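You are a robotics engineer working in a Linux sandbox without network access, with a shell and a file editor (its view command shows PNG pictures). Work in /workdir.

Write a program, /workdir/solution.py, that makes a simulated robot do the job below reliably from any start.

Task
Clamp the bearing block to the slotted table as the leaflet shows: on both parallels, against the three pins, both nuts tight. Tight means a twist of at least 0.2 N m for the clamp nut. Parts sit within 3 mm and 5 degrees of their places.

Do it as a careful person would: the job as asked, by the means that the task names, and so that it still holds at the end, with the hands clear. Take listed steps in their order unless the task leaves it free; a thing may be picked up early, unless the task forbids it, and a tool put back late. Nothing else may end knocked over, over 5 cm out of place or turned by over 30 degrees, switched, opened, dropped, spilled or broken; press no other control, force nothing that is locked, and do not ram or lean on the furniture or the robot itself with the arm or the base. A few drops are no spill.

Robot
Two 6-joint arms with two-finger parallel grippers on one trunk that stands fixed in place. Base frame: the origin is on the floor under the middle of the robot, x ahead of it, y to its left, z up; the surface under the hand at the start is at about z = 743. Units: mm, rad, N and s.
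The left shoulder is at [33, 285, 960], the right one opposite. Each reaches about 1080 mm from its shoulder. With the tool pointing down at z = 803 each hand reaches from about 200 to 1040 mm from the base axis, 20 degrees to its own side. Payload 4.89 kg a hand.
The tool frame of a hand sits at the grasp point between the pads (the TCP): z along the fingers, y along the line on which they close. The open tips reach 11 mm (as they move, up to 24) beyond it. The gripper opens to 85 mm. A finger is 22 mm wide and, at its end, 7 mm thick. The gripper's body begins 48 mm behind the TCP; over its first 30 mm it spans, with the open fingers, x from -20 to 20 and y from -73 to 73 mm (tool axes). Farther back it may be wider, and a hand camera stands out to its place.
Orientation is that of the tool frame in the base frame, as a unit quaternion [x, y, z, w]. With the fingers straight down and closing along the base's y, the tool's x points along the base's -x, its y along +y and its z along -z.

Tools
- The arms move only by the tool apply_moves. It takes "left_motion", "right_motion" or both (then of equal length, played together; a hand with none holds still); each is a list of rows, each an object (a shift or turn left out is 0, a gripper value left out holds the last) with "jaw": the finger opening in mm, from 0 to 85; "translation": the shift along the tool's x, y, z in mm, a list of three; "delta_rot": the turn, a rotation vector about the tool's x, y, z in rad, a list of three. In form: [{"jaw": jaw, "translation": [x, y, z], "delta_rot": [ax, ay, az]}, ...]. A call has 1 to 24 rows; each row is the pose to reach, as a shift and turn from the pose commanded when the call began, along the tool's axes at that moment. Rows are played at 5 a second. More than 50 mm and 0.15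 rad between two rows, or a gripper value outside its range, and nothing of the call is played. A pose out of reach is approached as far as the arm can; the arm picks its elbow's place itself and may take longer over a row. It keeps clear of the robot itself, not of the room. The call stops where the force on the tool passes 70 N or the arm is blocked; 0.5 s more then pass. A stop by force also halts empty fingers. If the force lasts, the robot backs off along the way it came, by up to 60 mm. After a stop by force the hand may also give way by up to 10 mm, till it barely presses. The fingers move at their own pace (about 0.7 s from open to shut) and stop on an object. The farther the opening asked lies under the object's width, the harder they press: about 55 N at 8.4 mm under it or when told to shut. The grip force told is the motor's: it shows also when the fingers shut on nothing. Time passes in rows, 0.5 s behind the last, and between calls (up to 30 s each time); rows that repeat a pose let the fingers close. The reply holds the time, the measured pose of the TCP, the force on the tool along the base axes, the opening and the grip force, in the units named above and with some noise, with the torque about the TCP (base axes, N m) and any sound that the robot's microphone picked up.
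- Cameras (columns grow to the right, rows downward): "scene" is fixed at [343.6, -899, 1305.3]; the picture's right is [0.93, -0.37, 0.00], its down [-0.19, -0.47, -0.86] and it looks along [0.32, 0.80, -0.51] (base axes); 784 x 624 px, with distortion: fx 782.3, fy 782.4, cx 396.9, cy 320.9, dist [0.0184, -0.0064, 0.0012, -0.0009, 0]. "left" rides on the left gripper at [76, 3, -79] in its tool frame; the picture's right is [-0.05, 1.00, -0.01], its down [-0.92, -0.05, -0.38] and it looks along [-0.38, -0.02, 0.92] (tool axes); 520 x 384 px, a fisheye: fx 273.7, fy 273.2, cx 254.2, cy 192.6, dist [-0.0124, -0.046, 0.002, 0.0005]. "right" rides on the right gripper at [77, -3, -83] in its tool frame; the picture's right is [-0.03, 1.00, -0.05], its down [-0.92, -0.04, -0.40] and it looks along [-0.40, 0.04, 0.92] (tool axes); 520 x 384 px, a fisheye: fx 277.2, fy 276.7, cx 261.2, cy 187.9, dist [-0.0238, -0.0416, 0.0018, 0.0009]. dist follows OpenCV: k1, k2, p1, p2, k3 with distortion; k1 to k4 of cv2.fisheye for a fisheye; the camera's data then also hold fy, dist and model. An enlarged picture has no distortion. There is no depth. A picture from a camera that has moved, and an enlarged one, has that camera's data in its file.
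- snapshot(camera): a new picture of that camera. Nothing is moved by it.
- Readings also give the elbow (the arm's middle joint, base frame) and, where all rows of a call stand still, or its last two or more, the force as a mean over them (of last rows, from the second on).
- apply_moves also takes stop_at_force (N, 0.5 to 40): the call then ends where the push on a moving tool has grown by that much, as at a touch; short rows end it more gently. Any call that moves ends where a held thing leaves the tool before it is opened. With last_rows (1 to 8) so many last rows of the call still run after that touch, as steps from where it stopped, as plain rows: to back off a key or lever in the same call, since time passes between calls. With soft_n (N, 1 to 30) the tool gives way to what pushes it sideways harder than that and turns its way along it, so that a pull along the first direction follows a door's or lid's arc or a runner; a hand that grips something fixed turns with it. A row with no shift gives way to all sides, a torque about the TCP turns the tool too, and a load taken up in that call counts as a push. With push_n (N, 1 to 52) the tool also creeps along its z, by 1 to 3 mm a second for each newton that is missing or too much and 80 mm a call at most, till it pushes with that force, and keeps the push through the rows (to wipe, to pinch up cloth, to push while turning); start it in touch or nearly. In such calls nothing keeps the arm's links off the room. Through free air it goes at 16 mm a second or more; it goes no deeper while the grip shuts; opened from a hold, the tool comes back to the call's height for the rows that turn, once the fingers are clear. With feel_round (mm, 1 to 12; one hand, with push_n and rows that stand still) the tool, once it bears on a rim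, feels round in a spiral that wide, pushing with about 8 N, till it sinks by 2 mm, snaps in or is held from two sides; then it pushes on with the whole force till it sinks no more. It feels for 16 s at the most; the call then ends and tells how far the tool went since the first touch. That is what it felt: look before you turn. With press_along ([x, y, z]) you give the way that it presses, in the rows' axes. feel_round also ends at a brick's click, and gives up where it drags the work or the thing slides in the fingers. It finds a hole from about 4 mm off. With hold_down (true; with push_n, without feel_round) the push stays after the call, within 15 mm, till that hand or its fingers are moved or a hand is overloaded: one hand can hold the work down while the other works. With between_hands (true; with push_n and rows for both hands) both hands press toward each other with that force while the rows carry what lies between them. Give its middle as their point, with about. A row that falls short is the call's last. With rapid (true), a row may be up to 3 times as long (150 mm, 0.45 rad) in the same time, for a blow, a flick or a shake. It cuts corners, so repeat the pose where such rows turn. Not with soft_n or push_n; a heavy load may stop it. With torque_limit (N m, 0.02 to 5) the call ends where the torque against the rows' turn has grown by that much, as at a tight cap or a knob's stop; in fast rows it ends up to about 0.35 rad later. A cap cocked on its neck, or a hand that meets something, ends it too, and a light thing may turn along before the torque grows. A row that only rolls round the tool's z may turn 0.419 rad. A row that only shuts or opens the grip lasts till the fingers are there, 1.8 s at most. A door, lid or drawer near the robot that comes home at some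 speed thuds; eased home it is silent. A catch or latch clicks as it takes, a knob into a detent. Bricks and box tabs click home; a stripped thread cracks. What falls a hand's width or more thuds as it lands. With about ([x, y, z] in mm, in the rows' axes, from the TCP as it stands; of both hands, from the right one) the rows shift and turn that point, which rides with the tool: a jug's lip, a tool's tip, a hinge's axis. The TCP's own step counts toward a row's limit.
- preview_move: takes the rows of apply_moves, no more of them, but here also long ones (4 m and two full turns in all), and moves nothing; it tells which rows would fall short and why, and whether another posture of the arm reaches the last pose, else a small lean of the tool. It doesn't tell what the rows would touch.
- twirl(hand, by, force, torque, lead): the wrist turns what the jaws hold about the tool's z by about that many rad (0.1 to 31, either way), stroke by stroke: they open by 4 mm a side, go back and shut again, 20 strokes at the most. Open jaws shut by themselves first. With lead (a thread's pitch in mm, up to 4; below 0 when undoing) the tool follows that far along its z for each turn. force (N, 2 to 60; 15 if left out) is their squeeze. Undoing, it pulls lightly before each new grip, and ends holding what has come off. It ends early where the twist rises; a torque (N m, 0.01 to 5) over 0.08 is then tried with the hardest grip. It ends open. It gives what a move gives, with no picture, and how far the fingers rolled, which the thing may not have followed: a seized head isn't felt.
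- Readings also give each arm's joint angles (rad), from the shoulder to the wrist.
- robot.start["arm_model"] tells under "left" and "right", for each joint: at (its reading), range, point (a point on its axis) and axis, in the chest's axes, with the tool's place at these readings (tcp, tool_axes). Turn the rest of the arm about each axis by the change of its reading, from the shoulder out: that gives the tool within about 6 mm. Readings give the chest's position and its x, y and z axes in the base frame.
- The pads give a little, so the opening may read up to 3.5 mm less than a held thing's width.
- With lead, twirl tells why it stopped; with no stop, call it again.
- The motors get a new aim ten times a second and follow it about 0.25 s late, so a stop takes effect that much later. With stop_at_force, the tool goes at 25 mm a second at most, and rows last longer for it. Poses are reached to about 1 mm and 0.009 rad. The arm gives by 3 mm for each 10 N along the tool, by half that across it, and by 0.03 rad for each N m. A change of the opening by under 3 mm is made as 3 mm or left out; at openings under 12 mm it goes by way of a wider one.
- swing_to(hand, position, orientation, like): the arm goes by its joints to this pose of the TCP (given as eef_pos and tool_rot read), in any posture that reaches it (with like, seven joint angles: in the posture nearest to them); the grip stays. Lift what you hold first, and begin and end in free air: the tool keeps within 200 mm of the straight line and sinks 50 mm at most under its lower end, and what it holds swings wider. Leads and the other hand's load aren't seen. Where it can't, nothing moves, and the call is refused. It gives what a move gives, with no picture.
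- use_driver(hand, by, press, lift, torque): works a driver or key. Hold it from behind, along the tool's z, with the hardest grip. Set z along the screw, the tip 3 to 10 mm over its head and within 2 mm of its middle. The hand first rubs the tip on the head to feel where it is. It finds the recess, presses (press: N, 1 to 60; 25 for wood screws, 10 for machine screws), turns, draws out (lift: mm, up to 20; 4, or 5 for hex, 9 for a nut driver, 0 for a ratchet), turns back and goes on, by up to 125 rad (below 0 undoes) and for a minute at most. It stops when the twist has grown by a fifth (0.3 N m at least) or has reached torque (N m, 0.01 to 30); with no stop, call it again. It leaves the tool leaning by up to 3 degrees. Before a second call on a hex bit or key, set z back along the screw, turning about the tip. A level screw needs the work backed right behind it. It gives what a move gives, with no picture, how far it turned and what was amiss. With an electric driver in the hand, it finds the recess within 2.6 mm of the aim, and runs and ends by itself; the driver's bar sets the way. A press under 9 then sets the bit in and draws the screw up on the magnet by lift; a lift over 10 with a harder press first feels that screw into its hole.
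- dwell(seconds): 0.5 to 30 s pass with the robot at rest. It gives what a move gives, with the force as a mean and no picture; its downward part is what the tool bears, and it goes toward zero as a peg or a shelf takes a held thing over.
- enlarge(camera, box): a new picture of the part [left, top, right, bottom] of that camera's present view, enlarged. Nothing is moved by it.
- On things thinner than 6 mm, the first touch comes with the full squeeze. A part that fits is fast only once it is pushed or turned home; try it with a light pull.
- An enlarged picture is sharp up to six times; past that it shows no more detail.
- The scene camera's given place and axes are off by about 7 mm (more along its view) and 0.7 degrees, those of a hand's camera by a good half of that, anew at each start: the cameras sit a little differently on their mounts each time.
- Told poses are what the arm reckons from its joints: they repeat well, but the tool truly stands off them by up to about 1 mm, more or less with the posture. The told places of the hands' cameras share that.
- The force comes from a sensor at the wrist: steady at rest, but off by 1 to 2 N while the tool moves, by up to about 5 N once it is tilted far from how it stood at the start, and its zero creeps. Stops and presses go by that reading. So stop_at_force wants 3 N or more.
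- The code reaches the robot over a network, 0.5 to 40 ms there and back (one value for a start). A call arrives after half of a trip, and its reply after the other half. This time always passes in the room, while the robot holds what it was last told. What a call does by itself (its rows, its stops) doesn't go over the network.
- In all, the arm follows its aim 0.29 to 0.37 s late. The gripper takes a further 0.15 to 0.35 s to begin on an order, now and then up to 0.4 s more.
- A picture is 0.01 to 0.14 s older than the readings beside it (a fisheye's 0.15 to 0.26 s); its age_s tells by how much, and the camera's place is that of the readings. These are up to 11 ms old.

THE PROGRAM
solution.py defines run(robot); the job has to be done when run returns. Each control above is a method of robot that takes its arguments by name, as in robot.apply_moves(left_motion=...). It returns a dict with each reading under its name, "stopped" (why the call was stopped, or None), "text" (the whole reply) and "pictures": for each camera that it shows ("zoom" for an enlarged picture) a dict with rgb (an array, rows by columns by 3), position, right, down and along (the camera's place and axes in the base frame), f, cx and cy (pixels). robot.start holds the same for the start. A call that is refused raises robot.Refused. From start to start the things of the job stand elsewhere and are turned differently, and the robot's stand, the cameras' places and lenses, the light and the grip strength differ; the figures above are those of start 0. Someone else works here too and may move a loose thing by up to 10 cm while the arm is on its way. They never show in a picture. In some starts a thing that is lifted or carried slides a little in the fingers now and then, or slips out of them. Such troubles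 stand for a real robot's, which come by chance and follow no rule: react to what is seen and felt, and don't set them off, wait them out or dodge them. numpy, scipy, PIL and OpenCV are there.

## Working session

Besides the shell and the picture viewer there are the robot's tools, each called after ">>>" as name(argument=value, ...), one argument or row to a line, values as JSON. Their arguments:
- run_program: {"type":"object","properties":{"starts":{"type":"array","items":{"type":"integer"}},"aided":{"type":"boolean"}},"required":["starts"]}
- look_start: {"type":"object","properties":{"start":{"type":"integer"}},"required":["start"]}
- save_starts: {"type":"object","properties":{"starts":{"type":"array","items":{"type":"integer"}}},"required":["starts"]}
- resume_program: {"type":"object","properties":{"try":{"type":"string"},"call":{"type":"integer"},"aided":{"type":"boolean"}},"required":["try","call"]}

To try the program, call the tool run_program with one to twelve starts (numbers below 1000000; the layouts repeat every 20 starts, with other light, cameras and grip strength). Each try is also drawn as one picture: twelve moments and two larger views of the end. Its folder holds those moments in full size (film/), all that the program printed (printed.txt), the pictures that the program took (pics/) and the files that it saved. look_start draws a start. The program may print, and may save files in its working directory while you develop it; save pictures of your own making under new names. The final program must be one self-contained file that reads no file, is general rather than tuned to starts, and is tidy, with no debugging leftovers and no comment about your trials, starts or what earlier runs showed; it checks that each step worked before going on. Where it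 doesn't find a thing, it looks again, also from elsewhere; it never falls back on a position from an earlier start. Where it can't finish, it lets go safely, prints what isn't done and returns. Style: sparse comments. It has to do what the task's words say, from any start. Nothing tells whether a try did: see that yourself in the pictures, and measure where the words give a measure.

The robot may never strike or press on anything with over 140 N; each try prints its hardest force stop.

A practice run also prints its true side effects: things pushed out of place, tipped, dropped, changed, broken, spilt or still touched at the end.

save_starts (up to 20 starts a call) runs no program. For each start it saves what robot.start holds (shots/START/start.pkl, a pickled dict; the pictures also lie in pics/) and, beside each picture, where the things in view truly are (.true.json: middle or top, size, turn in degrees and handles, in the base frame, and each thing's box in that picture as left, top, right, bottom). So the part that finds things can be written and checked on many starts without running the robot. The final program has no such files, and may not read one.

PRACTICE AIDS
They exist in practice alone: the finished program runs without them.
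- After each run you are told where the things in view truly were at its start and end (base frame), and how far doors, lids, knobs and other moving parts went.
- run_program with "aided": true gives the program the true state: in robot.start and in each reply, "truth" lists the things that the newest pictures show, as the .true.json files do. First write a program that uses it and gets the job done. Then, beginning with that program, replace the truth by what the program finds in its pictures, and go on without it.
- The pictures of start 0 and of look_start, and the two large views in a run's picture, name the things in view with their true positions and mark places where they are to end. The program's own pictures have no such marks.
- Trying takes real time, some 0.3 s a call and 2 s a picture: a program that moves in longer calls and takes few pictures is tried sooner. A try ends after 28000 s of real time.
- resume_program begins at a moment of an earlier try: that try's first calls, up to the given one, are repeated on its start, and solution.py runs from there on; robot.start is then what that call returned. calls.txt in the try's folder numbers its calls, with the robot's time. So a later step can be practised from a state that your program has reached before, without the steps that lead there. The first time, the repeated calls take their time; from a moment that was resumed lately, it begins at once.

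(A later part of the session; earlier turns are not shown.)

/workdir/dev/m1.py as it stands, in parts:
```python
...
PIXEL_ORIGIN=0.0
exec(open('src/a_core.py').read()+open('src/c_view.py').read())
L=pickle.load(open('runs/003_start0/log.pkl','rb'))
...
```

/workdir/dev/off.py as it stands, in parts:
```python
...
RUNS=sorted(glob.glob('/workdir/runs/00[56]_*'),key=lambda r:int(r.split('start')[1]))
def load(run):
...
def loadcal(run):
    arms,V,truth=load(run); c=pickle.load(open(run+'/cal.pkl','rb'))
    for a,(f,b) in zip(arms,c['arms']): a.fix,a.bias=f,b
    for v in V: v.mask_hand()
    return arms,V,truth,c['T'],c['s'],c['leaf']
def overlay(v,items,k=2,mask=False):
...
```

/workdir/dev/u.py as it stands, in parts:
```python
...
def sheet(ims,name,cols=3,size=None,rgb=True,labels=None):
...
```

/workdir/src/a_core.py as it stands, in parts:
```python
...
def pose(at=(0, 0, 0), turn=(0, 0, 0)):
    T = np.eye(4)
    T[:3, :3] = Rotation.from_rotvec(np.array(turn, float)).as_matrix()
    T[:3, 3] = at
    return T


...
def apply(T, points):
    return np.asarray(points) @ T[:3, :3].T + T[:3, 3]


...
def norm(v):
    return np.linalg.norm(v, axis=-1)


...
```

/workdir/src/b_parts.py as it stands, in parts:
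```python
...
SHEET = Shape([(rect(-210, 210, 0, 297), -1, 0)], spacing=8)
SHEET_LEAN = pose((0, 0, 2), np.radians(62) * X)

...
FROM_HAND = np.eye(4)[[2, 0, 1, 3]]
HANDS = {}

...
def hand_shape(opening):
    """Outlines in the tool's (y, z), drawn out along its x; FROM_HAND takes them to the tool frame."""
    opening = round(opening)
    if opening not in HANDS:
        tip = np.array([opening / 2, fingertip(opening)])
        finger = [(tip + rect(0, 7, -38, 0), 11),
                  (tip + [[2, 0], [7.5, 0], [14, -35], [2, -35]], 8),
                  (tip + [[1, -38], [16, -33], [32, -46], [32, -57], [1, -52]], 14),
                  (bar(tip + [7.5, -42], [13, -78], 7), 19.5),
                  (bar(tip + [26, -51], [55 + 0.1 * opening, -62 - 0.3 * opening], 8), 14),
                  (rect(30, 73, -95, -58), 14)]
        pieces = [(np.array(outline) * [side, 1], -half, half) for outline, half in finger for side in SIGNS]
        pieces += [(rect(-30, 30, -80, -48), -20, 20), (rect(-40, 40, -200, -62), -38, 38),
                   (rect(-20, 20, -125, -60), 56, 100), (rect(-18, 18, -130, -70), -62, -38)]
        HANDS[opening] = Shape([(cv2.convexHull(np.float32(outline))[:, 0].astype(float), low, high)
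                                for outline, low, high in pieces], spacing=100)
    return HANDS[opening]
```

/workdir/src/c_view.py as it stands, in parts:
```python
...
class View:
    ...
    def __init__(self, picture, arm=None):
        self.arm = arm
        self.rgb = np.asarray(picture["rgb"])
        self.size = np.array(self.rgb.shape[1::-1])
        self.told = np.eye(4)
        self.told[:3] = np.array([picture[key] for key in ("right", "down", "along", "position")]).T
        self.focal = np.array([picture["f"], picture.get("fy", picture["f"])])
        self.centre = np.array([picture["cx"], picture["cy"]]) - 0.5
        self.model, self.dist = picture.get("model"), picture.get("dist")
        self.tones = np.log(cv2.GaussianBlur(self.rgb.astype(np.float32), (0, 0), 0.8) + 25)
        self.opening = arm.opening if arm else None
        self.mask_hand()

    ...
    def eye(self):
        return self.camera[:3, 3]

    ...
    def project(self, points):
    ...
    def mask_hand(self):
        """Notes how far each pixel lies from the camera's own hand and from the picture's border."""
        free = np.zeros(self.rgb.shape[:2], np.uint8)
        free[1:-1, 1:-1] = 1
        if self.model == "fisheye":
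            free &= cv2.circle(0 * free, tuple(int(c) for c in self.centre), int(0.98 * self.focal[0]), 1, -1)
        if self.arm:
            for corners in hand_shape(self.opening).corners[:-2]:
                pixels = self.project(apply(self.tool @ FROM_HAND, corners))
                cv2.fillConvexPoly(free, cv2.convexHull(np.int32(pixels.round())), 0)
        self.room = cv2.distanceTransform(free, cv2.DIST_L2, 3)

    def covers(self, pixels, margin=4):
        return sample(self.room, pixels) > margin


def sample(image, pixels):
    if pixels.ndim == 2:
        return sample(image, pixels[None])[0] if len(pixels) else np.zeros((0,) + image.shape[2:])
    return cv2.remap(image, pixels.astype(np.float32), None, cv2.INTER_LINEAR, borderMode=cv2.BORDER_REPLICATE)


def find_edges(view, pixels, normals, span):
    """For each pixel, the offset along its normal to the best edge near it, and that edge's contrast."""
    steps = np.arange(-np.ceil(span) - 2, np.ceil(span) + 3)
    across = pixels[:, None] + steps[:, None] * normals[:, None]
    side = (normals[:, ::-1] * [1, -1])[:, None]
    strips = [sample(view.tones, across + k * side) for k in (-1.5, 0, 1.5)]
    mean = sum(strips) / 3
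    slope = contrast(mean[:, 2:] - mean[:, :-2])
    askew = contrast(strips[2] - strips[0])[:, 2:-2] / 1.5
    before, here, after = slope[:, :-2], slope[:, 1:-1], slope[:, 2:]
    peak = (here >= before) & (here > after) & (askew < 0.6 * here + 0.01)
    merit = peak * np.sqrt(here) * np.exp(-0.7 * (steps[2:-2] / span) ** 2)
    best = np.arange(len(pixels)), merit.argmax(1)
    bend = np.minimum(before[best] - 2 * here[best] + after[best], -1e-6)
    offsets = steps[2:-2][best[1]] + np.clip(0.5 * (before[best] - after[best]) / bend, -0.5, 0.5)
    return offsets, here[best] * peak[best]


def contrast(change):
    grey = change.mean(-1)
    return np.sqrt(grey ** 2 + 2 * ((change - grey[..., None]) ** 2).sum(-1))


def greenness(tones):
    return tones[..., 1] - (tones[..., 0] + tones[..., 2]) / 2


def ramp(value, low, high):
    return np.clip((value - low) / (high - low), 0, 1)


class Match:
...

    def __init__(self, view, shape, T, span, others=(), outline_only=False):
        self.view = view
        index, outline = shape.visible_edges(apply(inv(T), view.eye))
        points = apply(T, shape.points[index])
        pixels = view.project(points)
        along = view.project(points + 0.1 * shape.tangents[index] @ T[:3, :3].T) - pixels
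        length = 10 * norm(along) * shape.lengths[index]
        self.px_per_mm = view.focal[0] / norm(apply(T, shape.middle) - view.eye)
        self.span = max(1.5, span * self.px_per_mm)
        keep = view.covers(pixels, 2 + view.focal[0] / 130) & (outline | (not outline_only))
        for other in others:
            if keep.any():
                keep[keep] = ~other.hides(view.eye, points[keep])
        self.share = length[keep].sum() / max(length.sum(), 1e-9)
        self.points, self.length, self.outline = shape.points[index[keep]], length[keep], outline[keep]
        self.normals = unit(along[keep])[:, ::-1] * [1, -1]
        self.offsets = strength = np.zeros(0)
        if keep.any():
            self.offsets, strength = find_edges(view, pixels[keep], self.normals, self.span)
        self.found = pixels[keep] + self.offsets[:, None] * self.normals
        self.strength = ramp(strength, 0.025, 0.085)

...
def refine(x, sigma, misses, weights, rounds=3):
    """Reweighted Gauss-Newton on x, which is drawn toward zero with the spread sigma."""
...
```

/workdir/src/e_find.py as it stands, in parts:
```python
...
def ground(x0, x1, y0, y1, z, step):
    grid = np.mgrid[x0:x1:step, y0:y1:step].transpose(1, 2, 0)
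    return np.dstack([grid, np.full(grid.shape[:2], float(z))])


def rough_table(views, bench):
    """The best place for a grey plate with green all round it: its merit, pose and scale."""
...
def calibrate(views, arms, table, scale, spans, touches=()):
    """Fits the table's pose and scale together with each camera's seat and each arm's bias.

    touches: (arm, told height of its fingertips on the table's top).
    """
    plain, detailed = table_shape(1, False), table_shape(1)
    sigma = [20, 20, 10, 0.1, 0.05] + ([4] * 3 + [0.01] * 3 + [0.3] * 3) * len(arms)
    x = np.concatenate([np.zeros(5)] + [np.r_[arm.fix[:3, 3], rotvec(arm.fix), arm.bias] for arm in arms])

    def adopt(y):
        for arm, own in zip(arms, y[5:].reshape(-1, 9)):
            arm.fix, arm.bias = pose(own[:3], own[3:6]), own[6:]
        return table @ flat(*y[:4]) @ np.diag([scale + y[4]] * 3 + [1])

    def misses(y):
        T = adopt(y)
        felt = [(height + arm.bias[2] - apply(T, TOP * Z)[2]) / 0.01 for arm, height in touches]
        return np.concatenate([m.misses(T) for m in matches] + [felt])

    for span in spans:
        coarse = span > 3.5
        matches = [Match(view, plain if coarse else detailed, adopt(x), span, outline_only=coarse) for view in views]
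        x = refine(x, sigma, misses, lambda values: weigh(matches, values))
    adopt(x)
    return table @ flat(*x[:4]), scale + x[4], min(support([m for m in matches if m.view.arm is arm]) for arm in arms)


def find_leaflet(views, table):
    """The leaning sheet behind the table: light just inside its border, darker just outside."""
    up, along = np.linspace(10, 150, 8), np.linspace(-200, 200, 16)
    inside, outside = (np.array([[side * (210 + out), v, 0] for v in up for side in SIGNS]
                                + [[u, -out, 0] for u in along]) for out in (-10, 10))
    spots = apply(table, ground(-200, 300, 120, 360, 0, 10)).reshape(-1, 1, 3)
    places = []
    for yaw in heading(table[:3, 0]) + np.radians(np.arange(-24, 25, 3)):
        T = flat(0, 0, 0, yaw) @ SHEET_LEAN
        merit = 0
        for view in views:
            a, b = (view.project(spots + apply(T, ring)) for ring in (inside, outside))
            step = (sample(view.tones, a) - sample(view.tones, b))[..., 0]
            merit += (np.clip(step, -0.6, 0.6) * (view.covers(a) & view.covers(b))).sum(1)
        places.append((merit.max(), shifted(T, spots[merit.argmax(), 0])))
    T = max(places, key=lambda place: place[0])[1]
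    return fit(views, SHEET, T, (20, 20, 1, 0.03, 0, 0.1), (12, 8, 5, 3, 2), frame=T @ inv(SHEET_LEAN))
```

View /workdir/v/a.png

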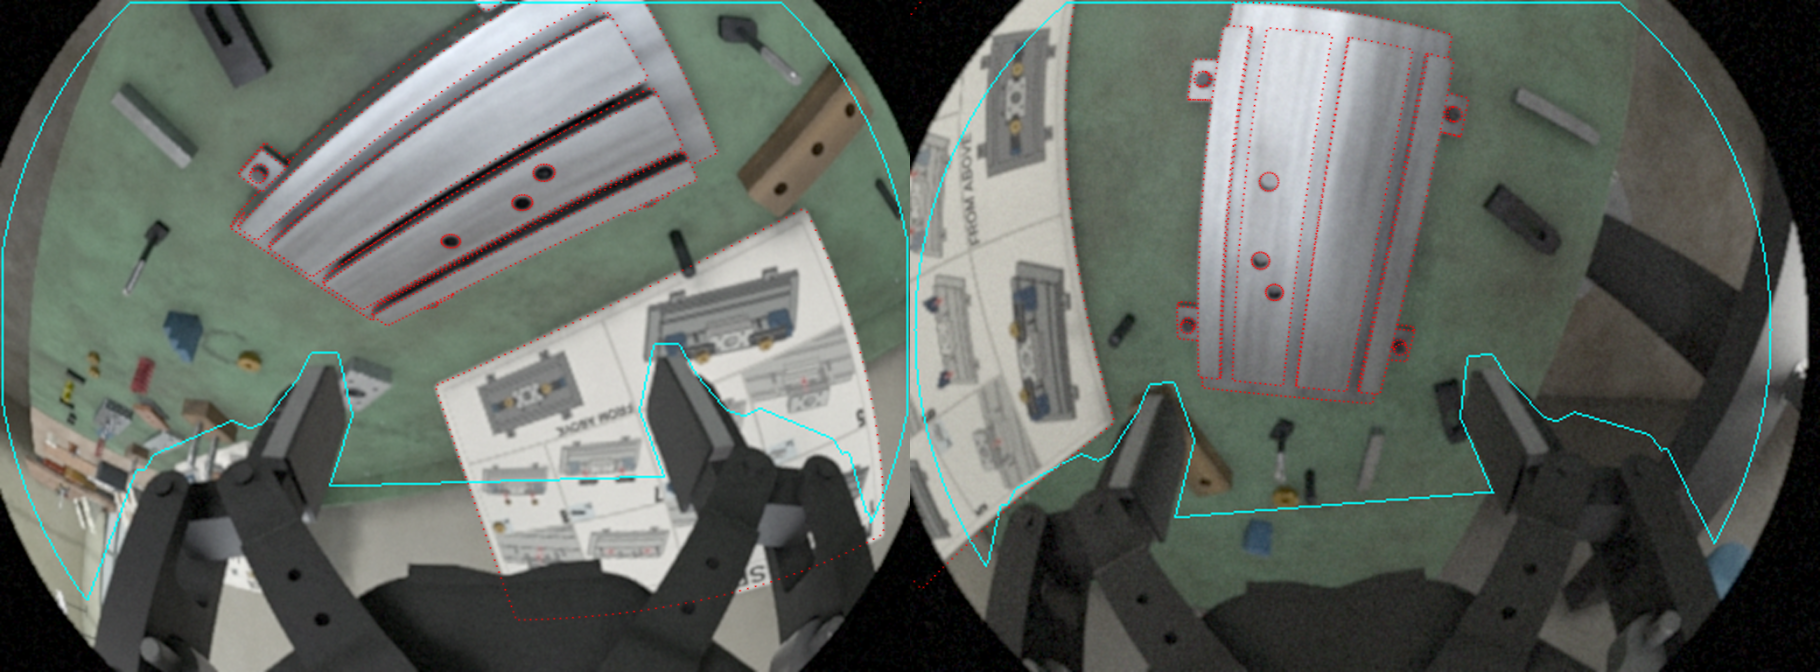

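```bash
cd /workdir; python3 - <<'E'
s=open('src/c_view.py').read()
s=s.replace('''        self.tones = np.log(cv2.GaussianBlur(self.rgb.astype(np.float32), (0, 0), 0.8) + 25)
''','''        self.soft = cv2.GaussianBlur(self.rgb.astype(np.float32), (0, 0), 0.8) + 25
        self.tones = np.log(self.soft)
''')
a=s.index("def find_edges"); b=s.index("def contrast")
s=s[:a]+'''def find_edges(view, pixels, normals, span, toward_green=False):
    """For each pixel, the offset along its normal to the best edge near it, and that edge's contrast."""
    steps = np.arange(-np.ceil(span) - 2, np.ceil(span) + 3)
    across = pixels[:, None] + steps[:, None] * normals[:, None]
    side = (normals[:, ::-1] * [1, -1])[:, None]
    strips = [sample(view.soft, across + k * side) for k in (-1.5, 0, 1.5)]
    mean = sum(strips) / 3
    level = mean[:, 2:-2].mean(-1)
    slope = contrast(mean[:, 2:] - mean[:, :-2])
    askew = contrast(strips[2] - strips[0])[:, 2:-2] / 1.5
    before, here, after = slope[:, :-2], slope[:, 1:-1], slope[:, 2:]
    strength = here / level * ((here >= before) & (here > after) & (askew < 0.6 * here + 0.01 * level))
    if toward_green:
        strength *= ramp(greenness(mean[:, 4:] - mean[:, :-4]) / level, 0.02, 0.08)
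    best = np.arange(len(pixels)), (strength * np.exp(-1.4 * (steps[2:-2] / span) ** 2)).argmax(1)
    bend = np.minimum(before[best] - 2 * here[best] + after[best], -1e-6)
    return steps[2:-2][best[1]] + np.clip(0.5 * (before[best] - after[best]) / bend, -0.5, 0.5), strength[best]


'''+s[b:]
s=s.replace("outline_only=False","against_bench=False").replace("(not outline_only)","(not against_bench)")
s=s.replace('''        self.offsets = strength = np.zeros(0)
''','''        outside = view.project(points + 0.1 * (shape.one + shape.other)[index] @ T[:3, :3].T) - pixels
        self.normals[(self.normals * outside[keep]).sum(1) < 0] *= -1
        self.offsets = strength = np.zeros(0)
''').replace("self.normals, self.span)","self.normals, self.span, against_bench)")
s=s.replace("corners[:-2]","corners[:-6]").replace("0.98 * self.focal[0]","self.focal[0]")
s=s.replace('''            for corners in hand_shape(self.opening).corners[:-6]:
''','''            for corners in hand_shape(self.opening).corners[:10] + [PALM]:
''')
open('src/c_view.py','w').write(s)
s=open('src/b_parts.py').read()
s=s.replace("HANDS = {}","PALM = np.array(list(itertools.product((-35, 35), (-66, -100), (-20, 24))))\nHANDS = {}")
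open('src/b_parts.py','w').write(s)
s=open('src/e_find.py').read()
s=s.replace("outline_only=coarse","against_bench=coarse")
s=s.replace('''    sigma = [20, 20, 10, 0.1, 0.05] + ([4] * 3 + [0.01] * 3 + [0.3] * 3) * len(arms)
''','')
s=s.replace('''        x = refine(x, sigma, misses, lambda values''','''        sigma = [20, 20, 10, 0.1, 0.05] + ([3, 3, 6] + [0.005] * 3 + [0 if coarse else 0.1] * 3) * len(arms)
        x = refine(x, sigma, misses, lambda values''')
s=s.replace("(20, 20, 1, 0.03, 0, 0.1)","(20, 20, 0, 0.03, 0, 0.1)")
open('src/e_find.py','w').write(s)
s=open('src/b_parts.py').read()
s=s.replace("pose((0, 0, 2), np.radians(62) * X)","pose((0, 0, 4), np.radians(60) * X)")
open('src/b_parts.py','w').write(s)
E
cat > dev/t1.py <<'E'
exec(open('dev/off.py').read())
rng=np.random.default_rng(0); ims=[]
for run in RUNS:
    arms,V,truth=load(run)
    C=[v for v in V if v.tag=='cal']; qs=[]
    for k in range(5,-1,-1):
        for a in arms: a.fix=pose(rng.normal(0,(4,4,7))*(k>0),rng.normal(0,.007,3)*(k>0)); a.bias=np.zeros(3)
        m,T,s=rough_table(V[:2],740)
        T,s,q=calibrate(C,arms,T,s,(16,12,9,6,4,3,2,1.5,1,1)); qs.append(q)
    Lf,ql=find_leaflet(V[:2]+C[1::2],T)
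    sz=np.mean([t['size'][0]/{'bearing block':90,'ground parallel':80,'slotted strap':76}[t['name']] for t in truth if t['name'] in('bearing block','ground parallel','slotted strap')])
    z=np.mean([t['foot_top_z'][0] for t in truth if t['name']!='stop pin'])
    print(run[-7:],'z %.1f/%.1f s %.3f/%.3f'%(T[2,3],z,s,sz),np.array(qs),arms[0].fix[:3,3].round(1),arms[1].fix[:3,3].round(1),arms[0].bias.round(1),'%.2f'%ql)
    pickle.dump(dict(arms=[(a.fix,a.bias) for a in arms],T=T,s=s,leaf=Lf),open(run+'/cal.pkl','wb'))
    for v in (V[12],V[25]): v.mask_hand(); ims.append(overlay(v,[],1,True)[170:350,70:470])
sheet(ims[:16],'a',4)
E
python3 -m dev.t1
```

```text
_start0 z 742.3/744.2 s 1.040/1.040 [0.72 0.72 0.72 0.72 0.72 0.72] [ 1.6 -2.2  4.3] [-2.3  1.3 -1.1] [-0.2  0.1  0.1] 0.96
_start1 z 741.9/742.6 s 1.074/1.070 [0.71 0.71 0.71 0.71 0.71 0.71] [-0.   2.6  7.9] [ 0.7  3.2 -4.9] [ 0.5 -0.3  0.3] 0.93
_start2 z 741.1/742.5 s 1.050/1.050 [0.69 0.69 0.69 0.69 0.69 0.69] [ 0.1  6.8 -6.7] [-2.8 -3.2  4.2] [ 0.   0.1 -0.1] 0.92
_start3 z 729.8/731.9 s 0.961/0.960 [0.71 0.71 0.71 0.71 0.72 0.71] [ 1.7 -0.8  0.7] [-1.6  1.  -0.7] [-0.1  0.  -0.1] 0.94
_start4 z 742.6/744.9 s 0.952/0.950 [0.68 0.68 0.68 0.68 0.68 0.68] [-6.1  5.3  3.7] [ 2.4  2.9 -0.9] [0.1 0.1 0. ] 0.91
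_start7 z 733.3/735.5 s 1.060/1.057 [0.75 0.75 0.75 0.75 0.75 0.75] [0.5 1.5 1.8] [ 0.9 -3.3 13.7] [-0.  -0.1 -0.2] 0.97
_start8 z 736.7/738.6 s 0.963/0.963 [0.64 0.64 0.64 0.64 0.64 0.64] [-4.8 -1.8  0.8] [-2.2 -0.8  4.1] [-0.3  0.1  0.3] 0.94
start11 z 734.4/734.5 s 0.969/0.975 [0.71 0.71 0.71 0.71 0.71 0.71] [1.5 3.5 9.1] [ 1.4  2.7 -9.4] [-0.3  0.3  0.1] 0.95
start12 z 739.7/741.9 s 1.010/1.012 [0.72 0.72 0.72 0.72 0.72 0.72] [-0.2 -3.4 12.9] [3.1 6.1 8. ] [ 0.   0.1 -0. ] 0.95
start14 z 737.1/738.5 s 0.950/0.948 [0.73 0.73 0.73 0.73 0.73 0.73] [-1.4  3.   3.3] [-0.4 -1.7 -0.3] [-0.1  0.   0. ] 0.98
start17 z 740.7/740.6 s 0.999/1.012 [0.7 0.7 0.7 0.7 0.7 0.7] [-5.2  2.6 -0. ] [-1.  -3.2  9. ] [0.3 0.2 0.4] 0.95
start18 z 735.1/737.0 s 1.046/1.050 [0.72 0.72 0.72 0.72 0.72 0.72] [-1.1  0.5 13.8] [ -2.2   3.2 -11.3] [ 0.1 -0.   0.2] 0.92
start19 z 736.8/738.9 s 0.999/1.000 [0.7 0.7 0.7 0.7 0.7 0.7] [-0.3  1.3  1.8] [-1.1 -0.6 -4.3] [-0.2 -0.1 -0.2] 0.98
start29 z 735.0/735.3 s 0.991/1.000 [0.67 0.67 0.67 0.67 0.67 0.67] [-2.6  4.1 -2.3] [-2.1  3.6 -5.5] [-0.1  0.3  0. ] 0.95
```

View /workdir/v/a.png

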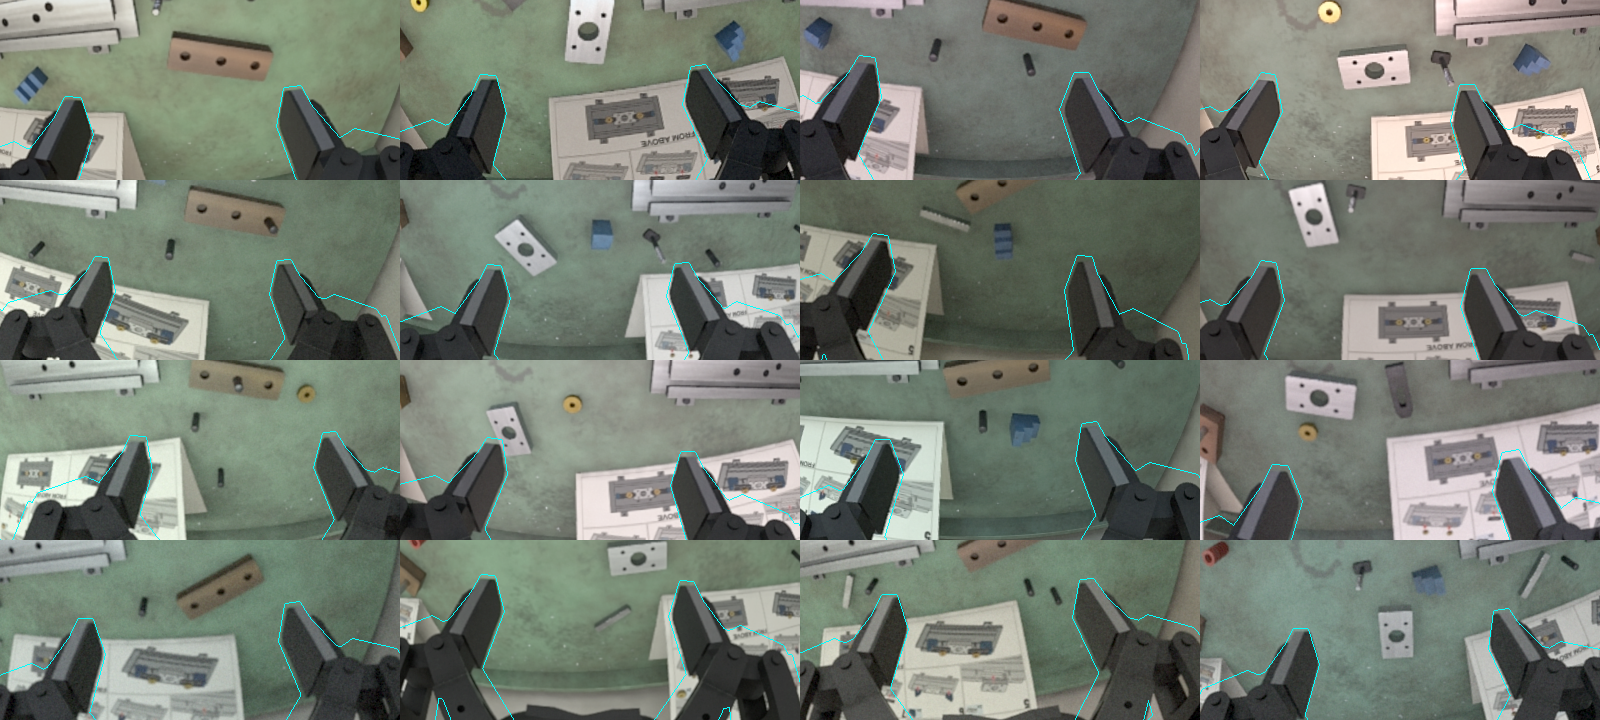

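```bash
cd /workdir; sed -i 's/\[\[2, 0\], \[7.5, 0\], \[14, -35\], \[2, -35\]\]/[[2, -2], [9.5, -2], [15, -35], [2, -35]]/' src/b_parts.py
cat > src/f_detect.py <<'E'


# ---------------------------------------------------------------- finding the parts

def oddness(view, bench_points):
    """For each pixel, from 0 to 1, how little it looks like the green bench around it."""
    tones = view.tones
    colour = np.dstack([tones.mean(2), greenness(tones), tones[..., 2] - tones[..., 0]])
    pixels = view.project(bench_points)
    seen = sample(colour, pixels[view.covers(pixels)])
    usual = np.median(seen if len(seen) > 20 else colour[view.room > 4], axis=0)
    around = np.float32(usual)
    for limits, blur in (((0.6, 0.08, 0.15), 20), ((0.2, 0.05, 0.1), 12)):
        like = np.float32((abs(colour - around) < limits).all(2) & (view.room > 4))[..., None]
        sums = cv2.blur(cv2.blur(np.dstack([like * colour, like]), (2 * blur,) * 2), (2 * blur,) * 2)
        around = (sums[..., :3] + 0.02 * around) / (sums[..., 3:] + 0.02)
    light, green, blue = np.moveaxis(colour - around, 2, 0)
    return ramp(np.sqrt((light / 0.3) ** 2 + (np.minimum(green, 0) / 0.1) ** 2 + (blue / 0.22) ** 2), 0.45, 1.1)


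class Hull:
    """For small cells over the bench, how surely all views show something there."""

    def __init__(self, views, grid, bench_points, heights):
        self.grid, self.heights = grid, heights
        total, least, count = np.zeros((3, len(heights)) + grid.shape[:2], np.float32)
        least += 1
        for view in views:
            view.odd = oddness(view, bench_points)
            near = norm((grid - view.eye)[..., :2]) < 1.25 * (view.eye[2] - grid[0, 0, 2])
            if not near.any():
                continue
            box = ndimage.find_objects(near.astype(int))[0]
            for k, height in enumerate(heights):
                pixels = view.project(grid[box] + height * Z)
                covered, odd = view.covers(pixels, 6) & near[box], sample(view.odd, pixels)
                total[k][box] += covered * odd
                count[k][box] += covered
                least[k][box] = np.minimum(least[k][box], np.where(covered, odd, 1))
        self.count = count
        self.solid = (count >= 2) * (0.7 * ramp(total / np.maximum(count, 1), 0.4, 1) + 0.3 * least)
E
cat > dev/t2.py <<'E'
exec(open('dev/off.py').read())
ims=[]
for run in RUNS:
    arms,V,truth,T,s,Lf=loadcal(run)
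    T,s,q=calibrate([v for v in V[2:] if norm((v.eye-T[:3,3])[:2])<330],arms,T,s,(3,2,1.5,1,1))
    sz=np.mean([t['size'][0]/{'bearing block':90,'ground parallel':80,'slotted strap':76}[t['name']] for t in truth if t['name'] in('bearing block','ground parallel','slotted strap')])
    z=np.mean([t['foot_top_z'][0] for t in truth if t['name']!='stop pin'])
    print(run[-7:],'dz %.1f ds %.3f'%(T[2,3]-z,s-sz),end=' | ')
    pickle.dump(dict(arms=[(a.fix,a.bias) for a in arms],T=T,s=s,leaf=Lf),open(run+'/cal.pkl','wb'))
    if run.endswith(('t1','t2','t8')):
        t0=time.time()
        h=Hull(V[2:],apply(T,ground(-540,540,-260,360,0,2)),apply(T,ground(-500,500,-200,200,0,20)).reshape(-1,3),np.array([4,10,18,28,38,58])*s)
        print(time.time()-t0)
        ims+=[(255*h.solid[[1,3,5]].transpose(2,1,0)[::-1]).astype(np.uint8),(255*V[12].odd).astype(np.uint8),(25*h.count[1].T[::-1].clip(0,10)).astype(np.uint8)]
sheet(ims,'a',3,(648,372))
E
python3 -m dev.t2
```

```text
_start0 dz -2.0 ds 0.003 | _start1 dz -0.6 ds 0.001 | 1.673126220703125
_start2 dz -1.5 ds -0.002 | 1.6102321147918701
_start3 dz -2.0 ds -0.004 | _start4 dz -2.5 ds 0.001 | _start7 dz -2.1 ds 0.001 | _start8 dz -2.0 ds 0.001 | 1.704127311706543
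start11 dz -0.6 ds 0.003 | start12 dz -2.4 ds -0.000 | start14 dz -1.4 ds -0.000 | start17 dz -0.4 ds -0.004 | start18 dz -1.9 ds -0.005 | start19 dz -2.2 ds -0.002 | start29 dz -0.7 ds -0.005 | 
```

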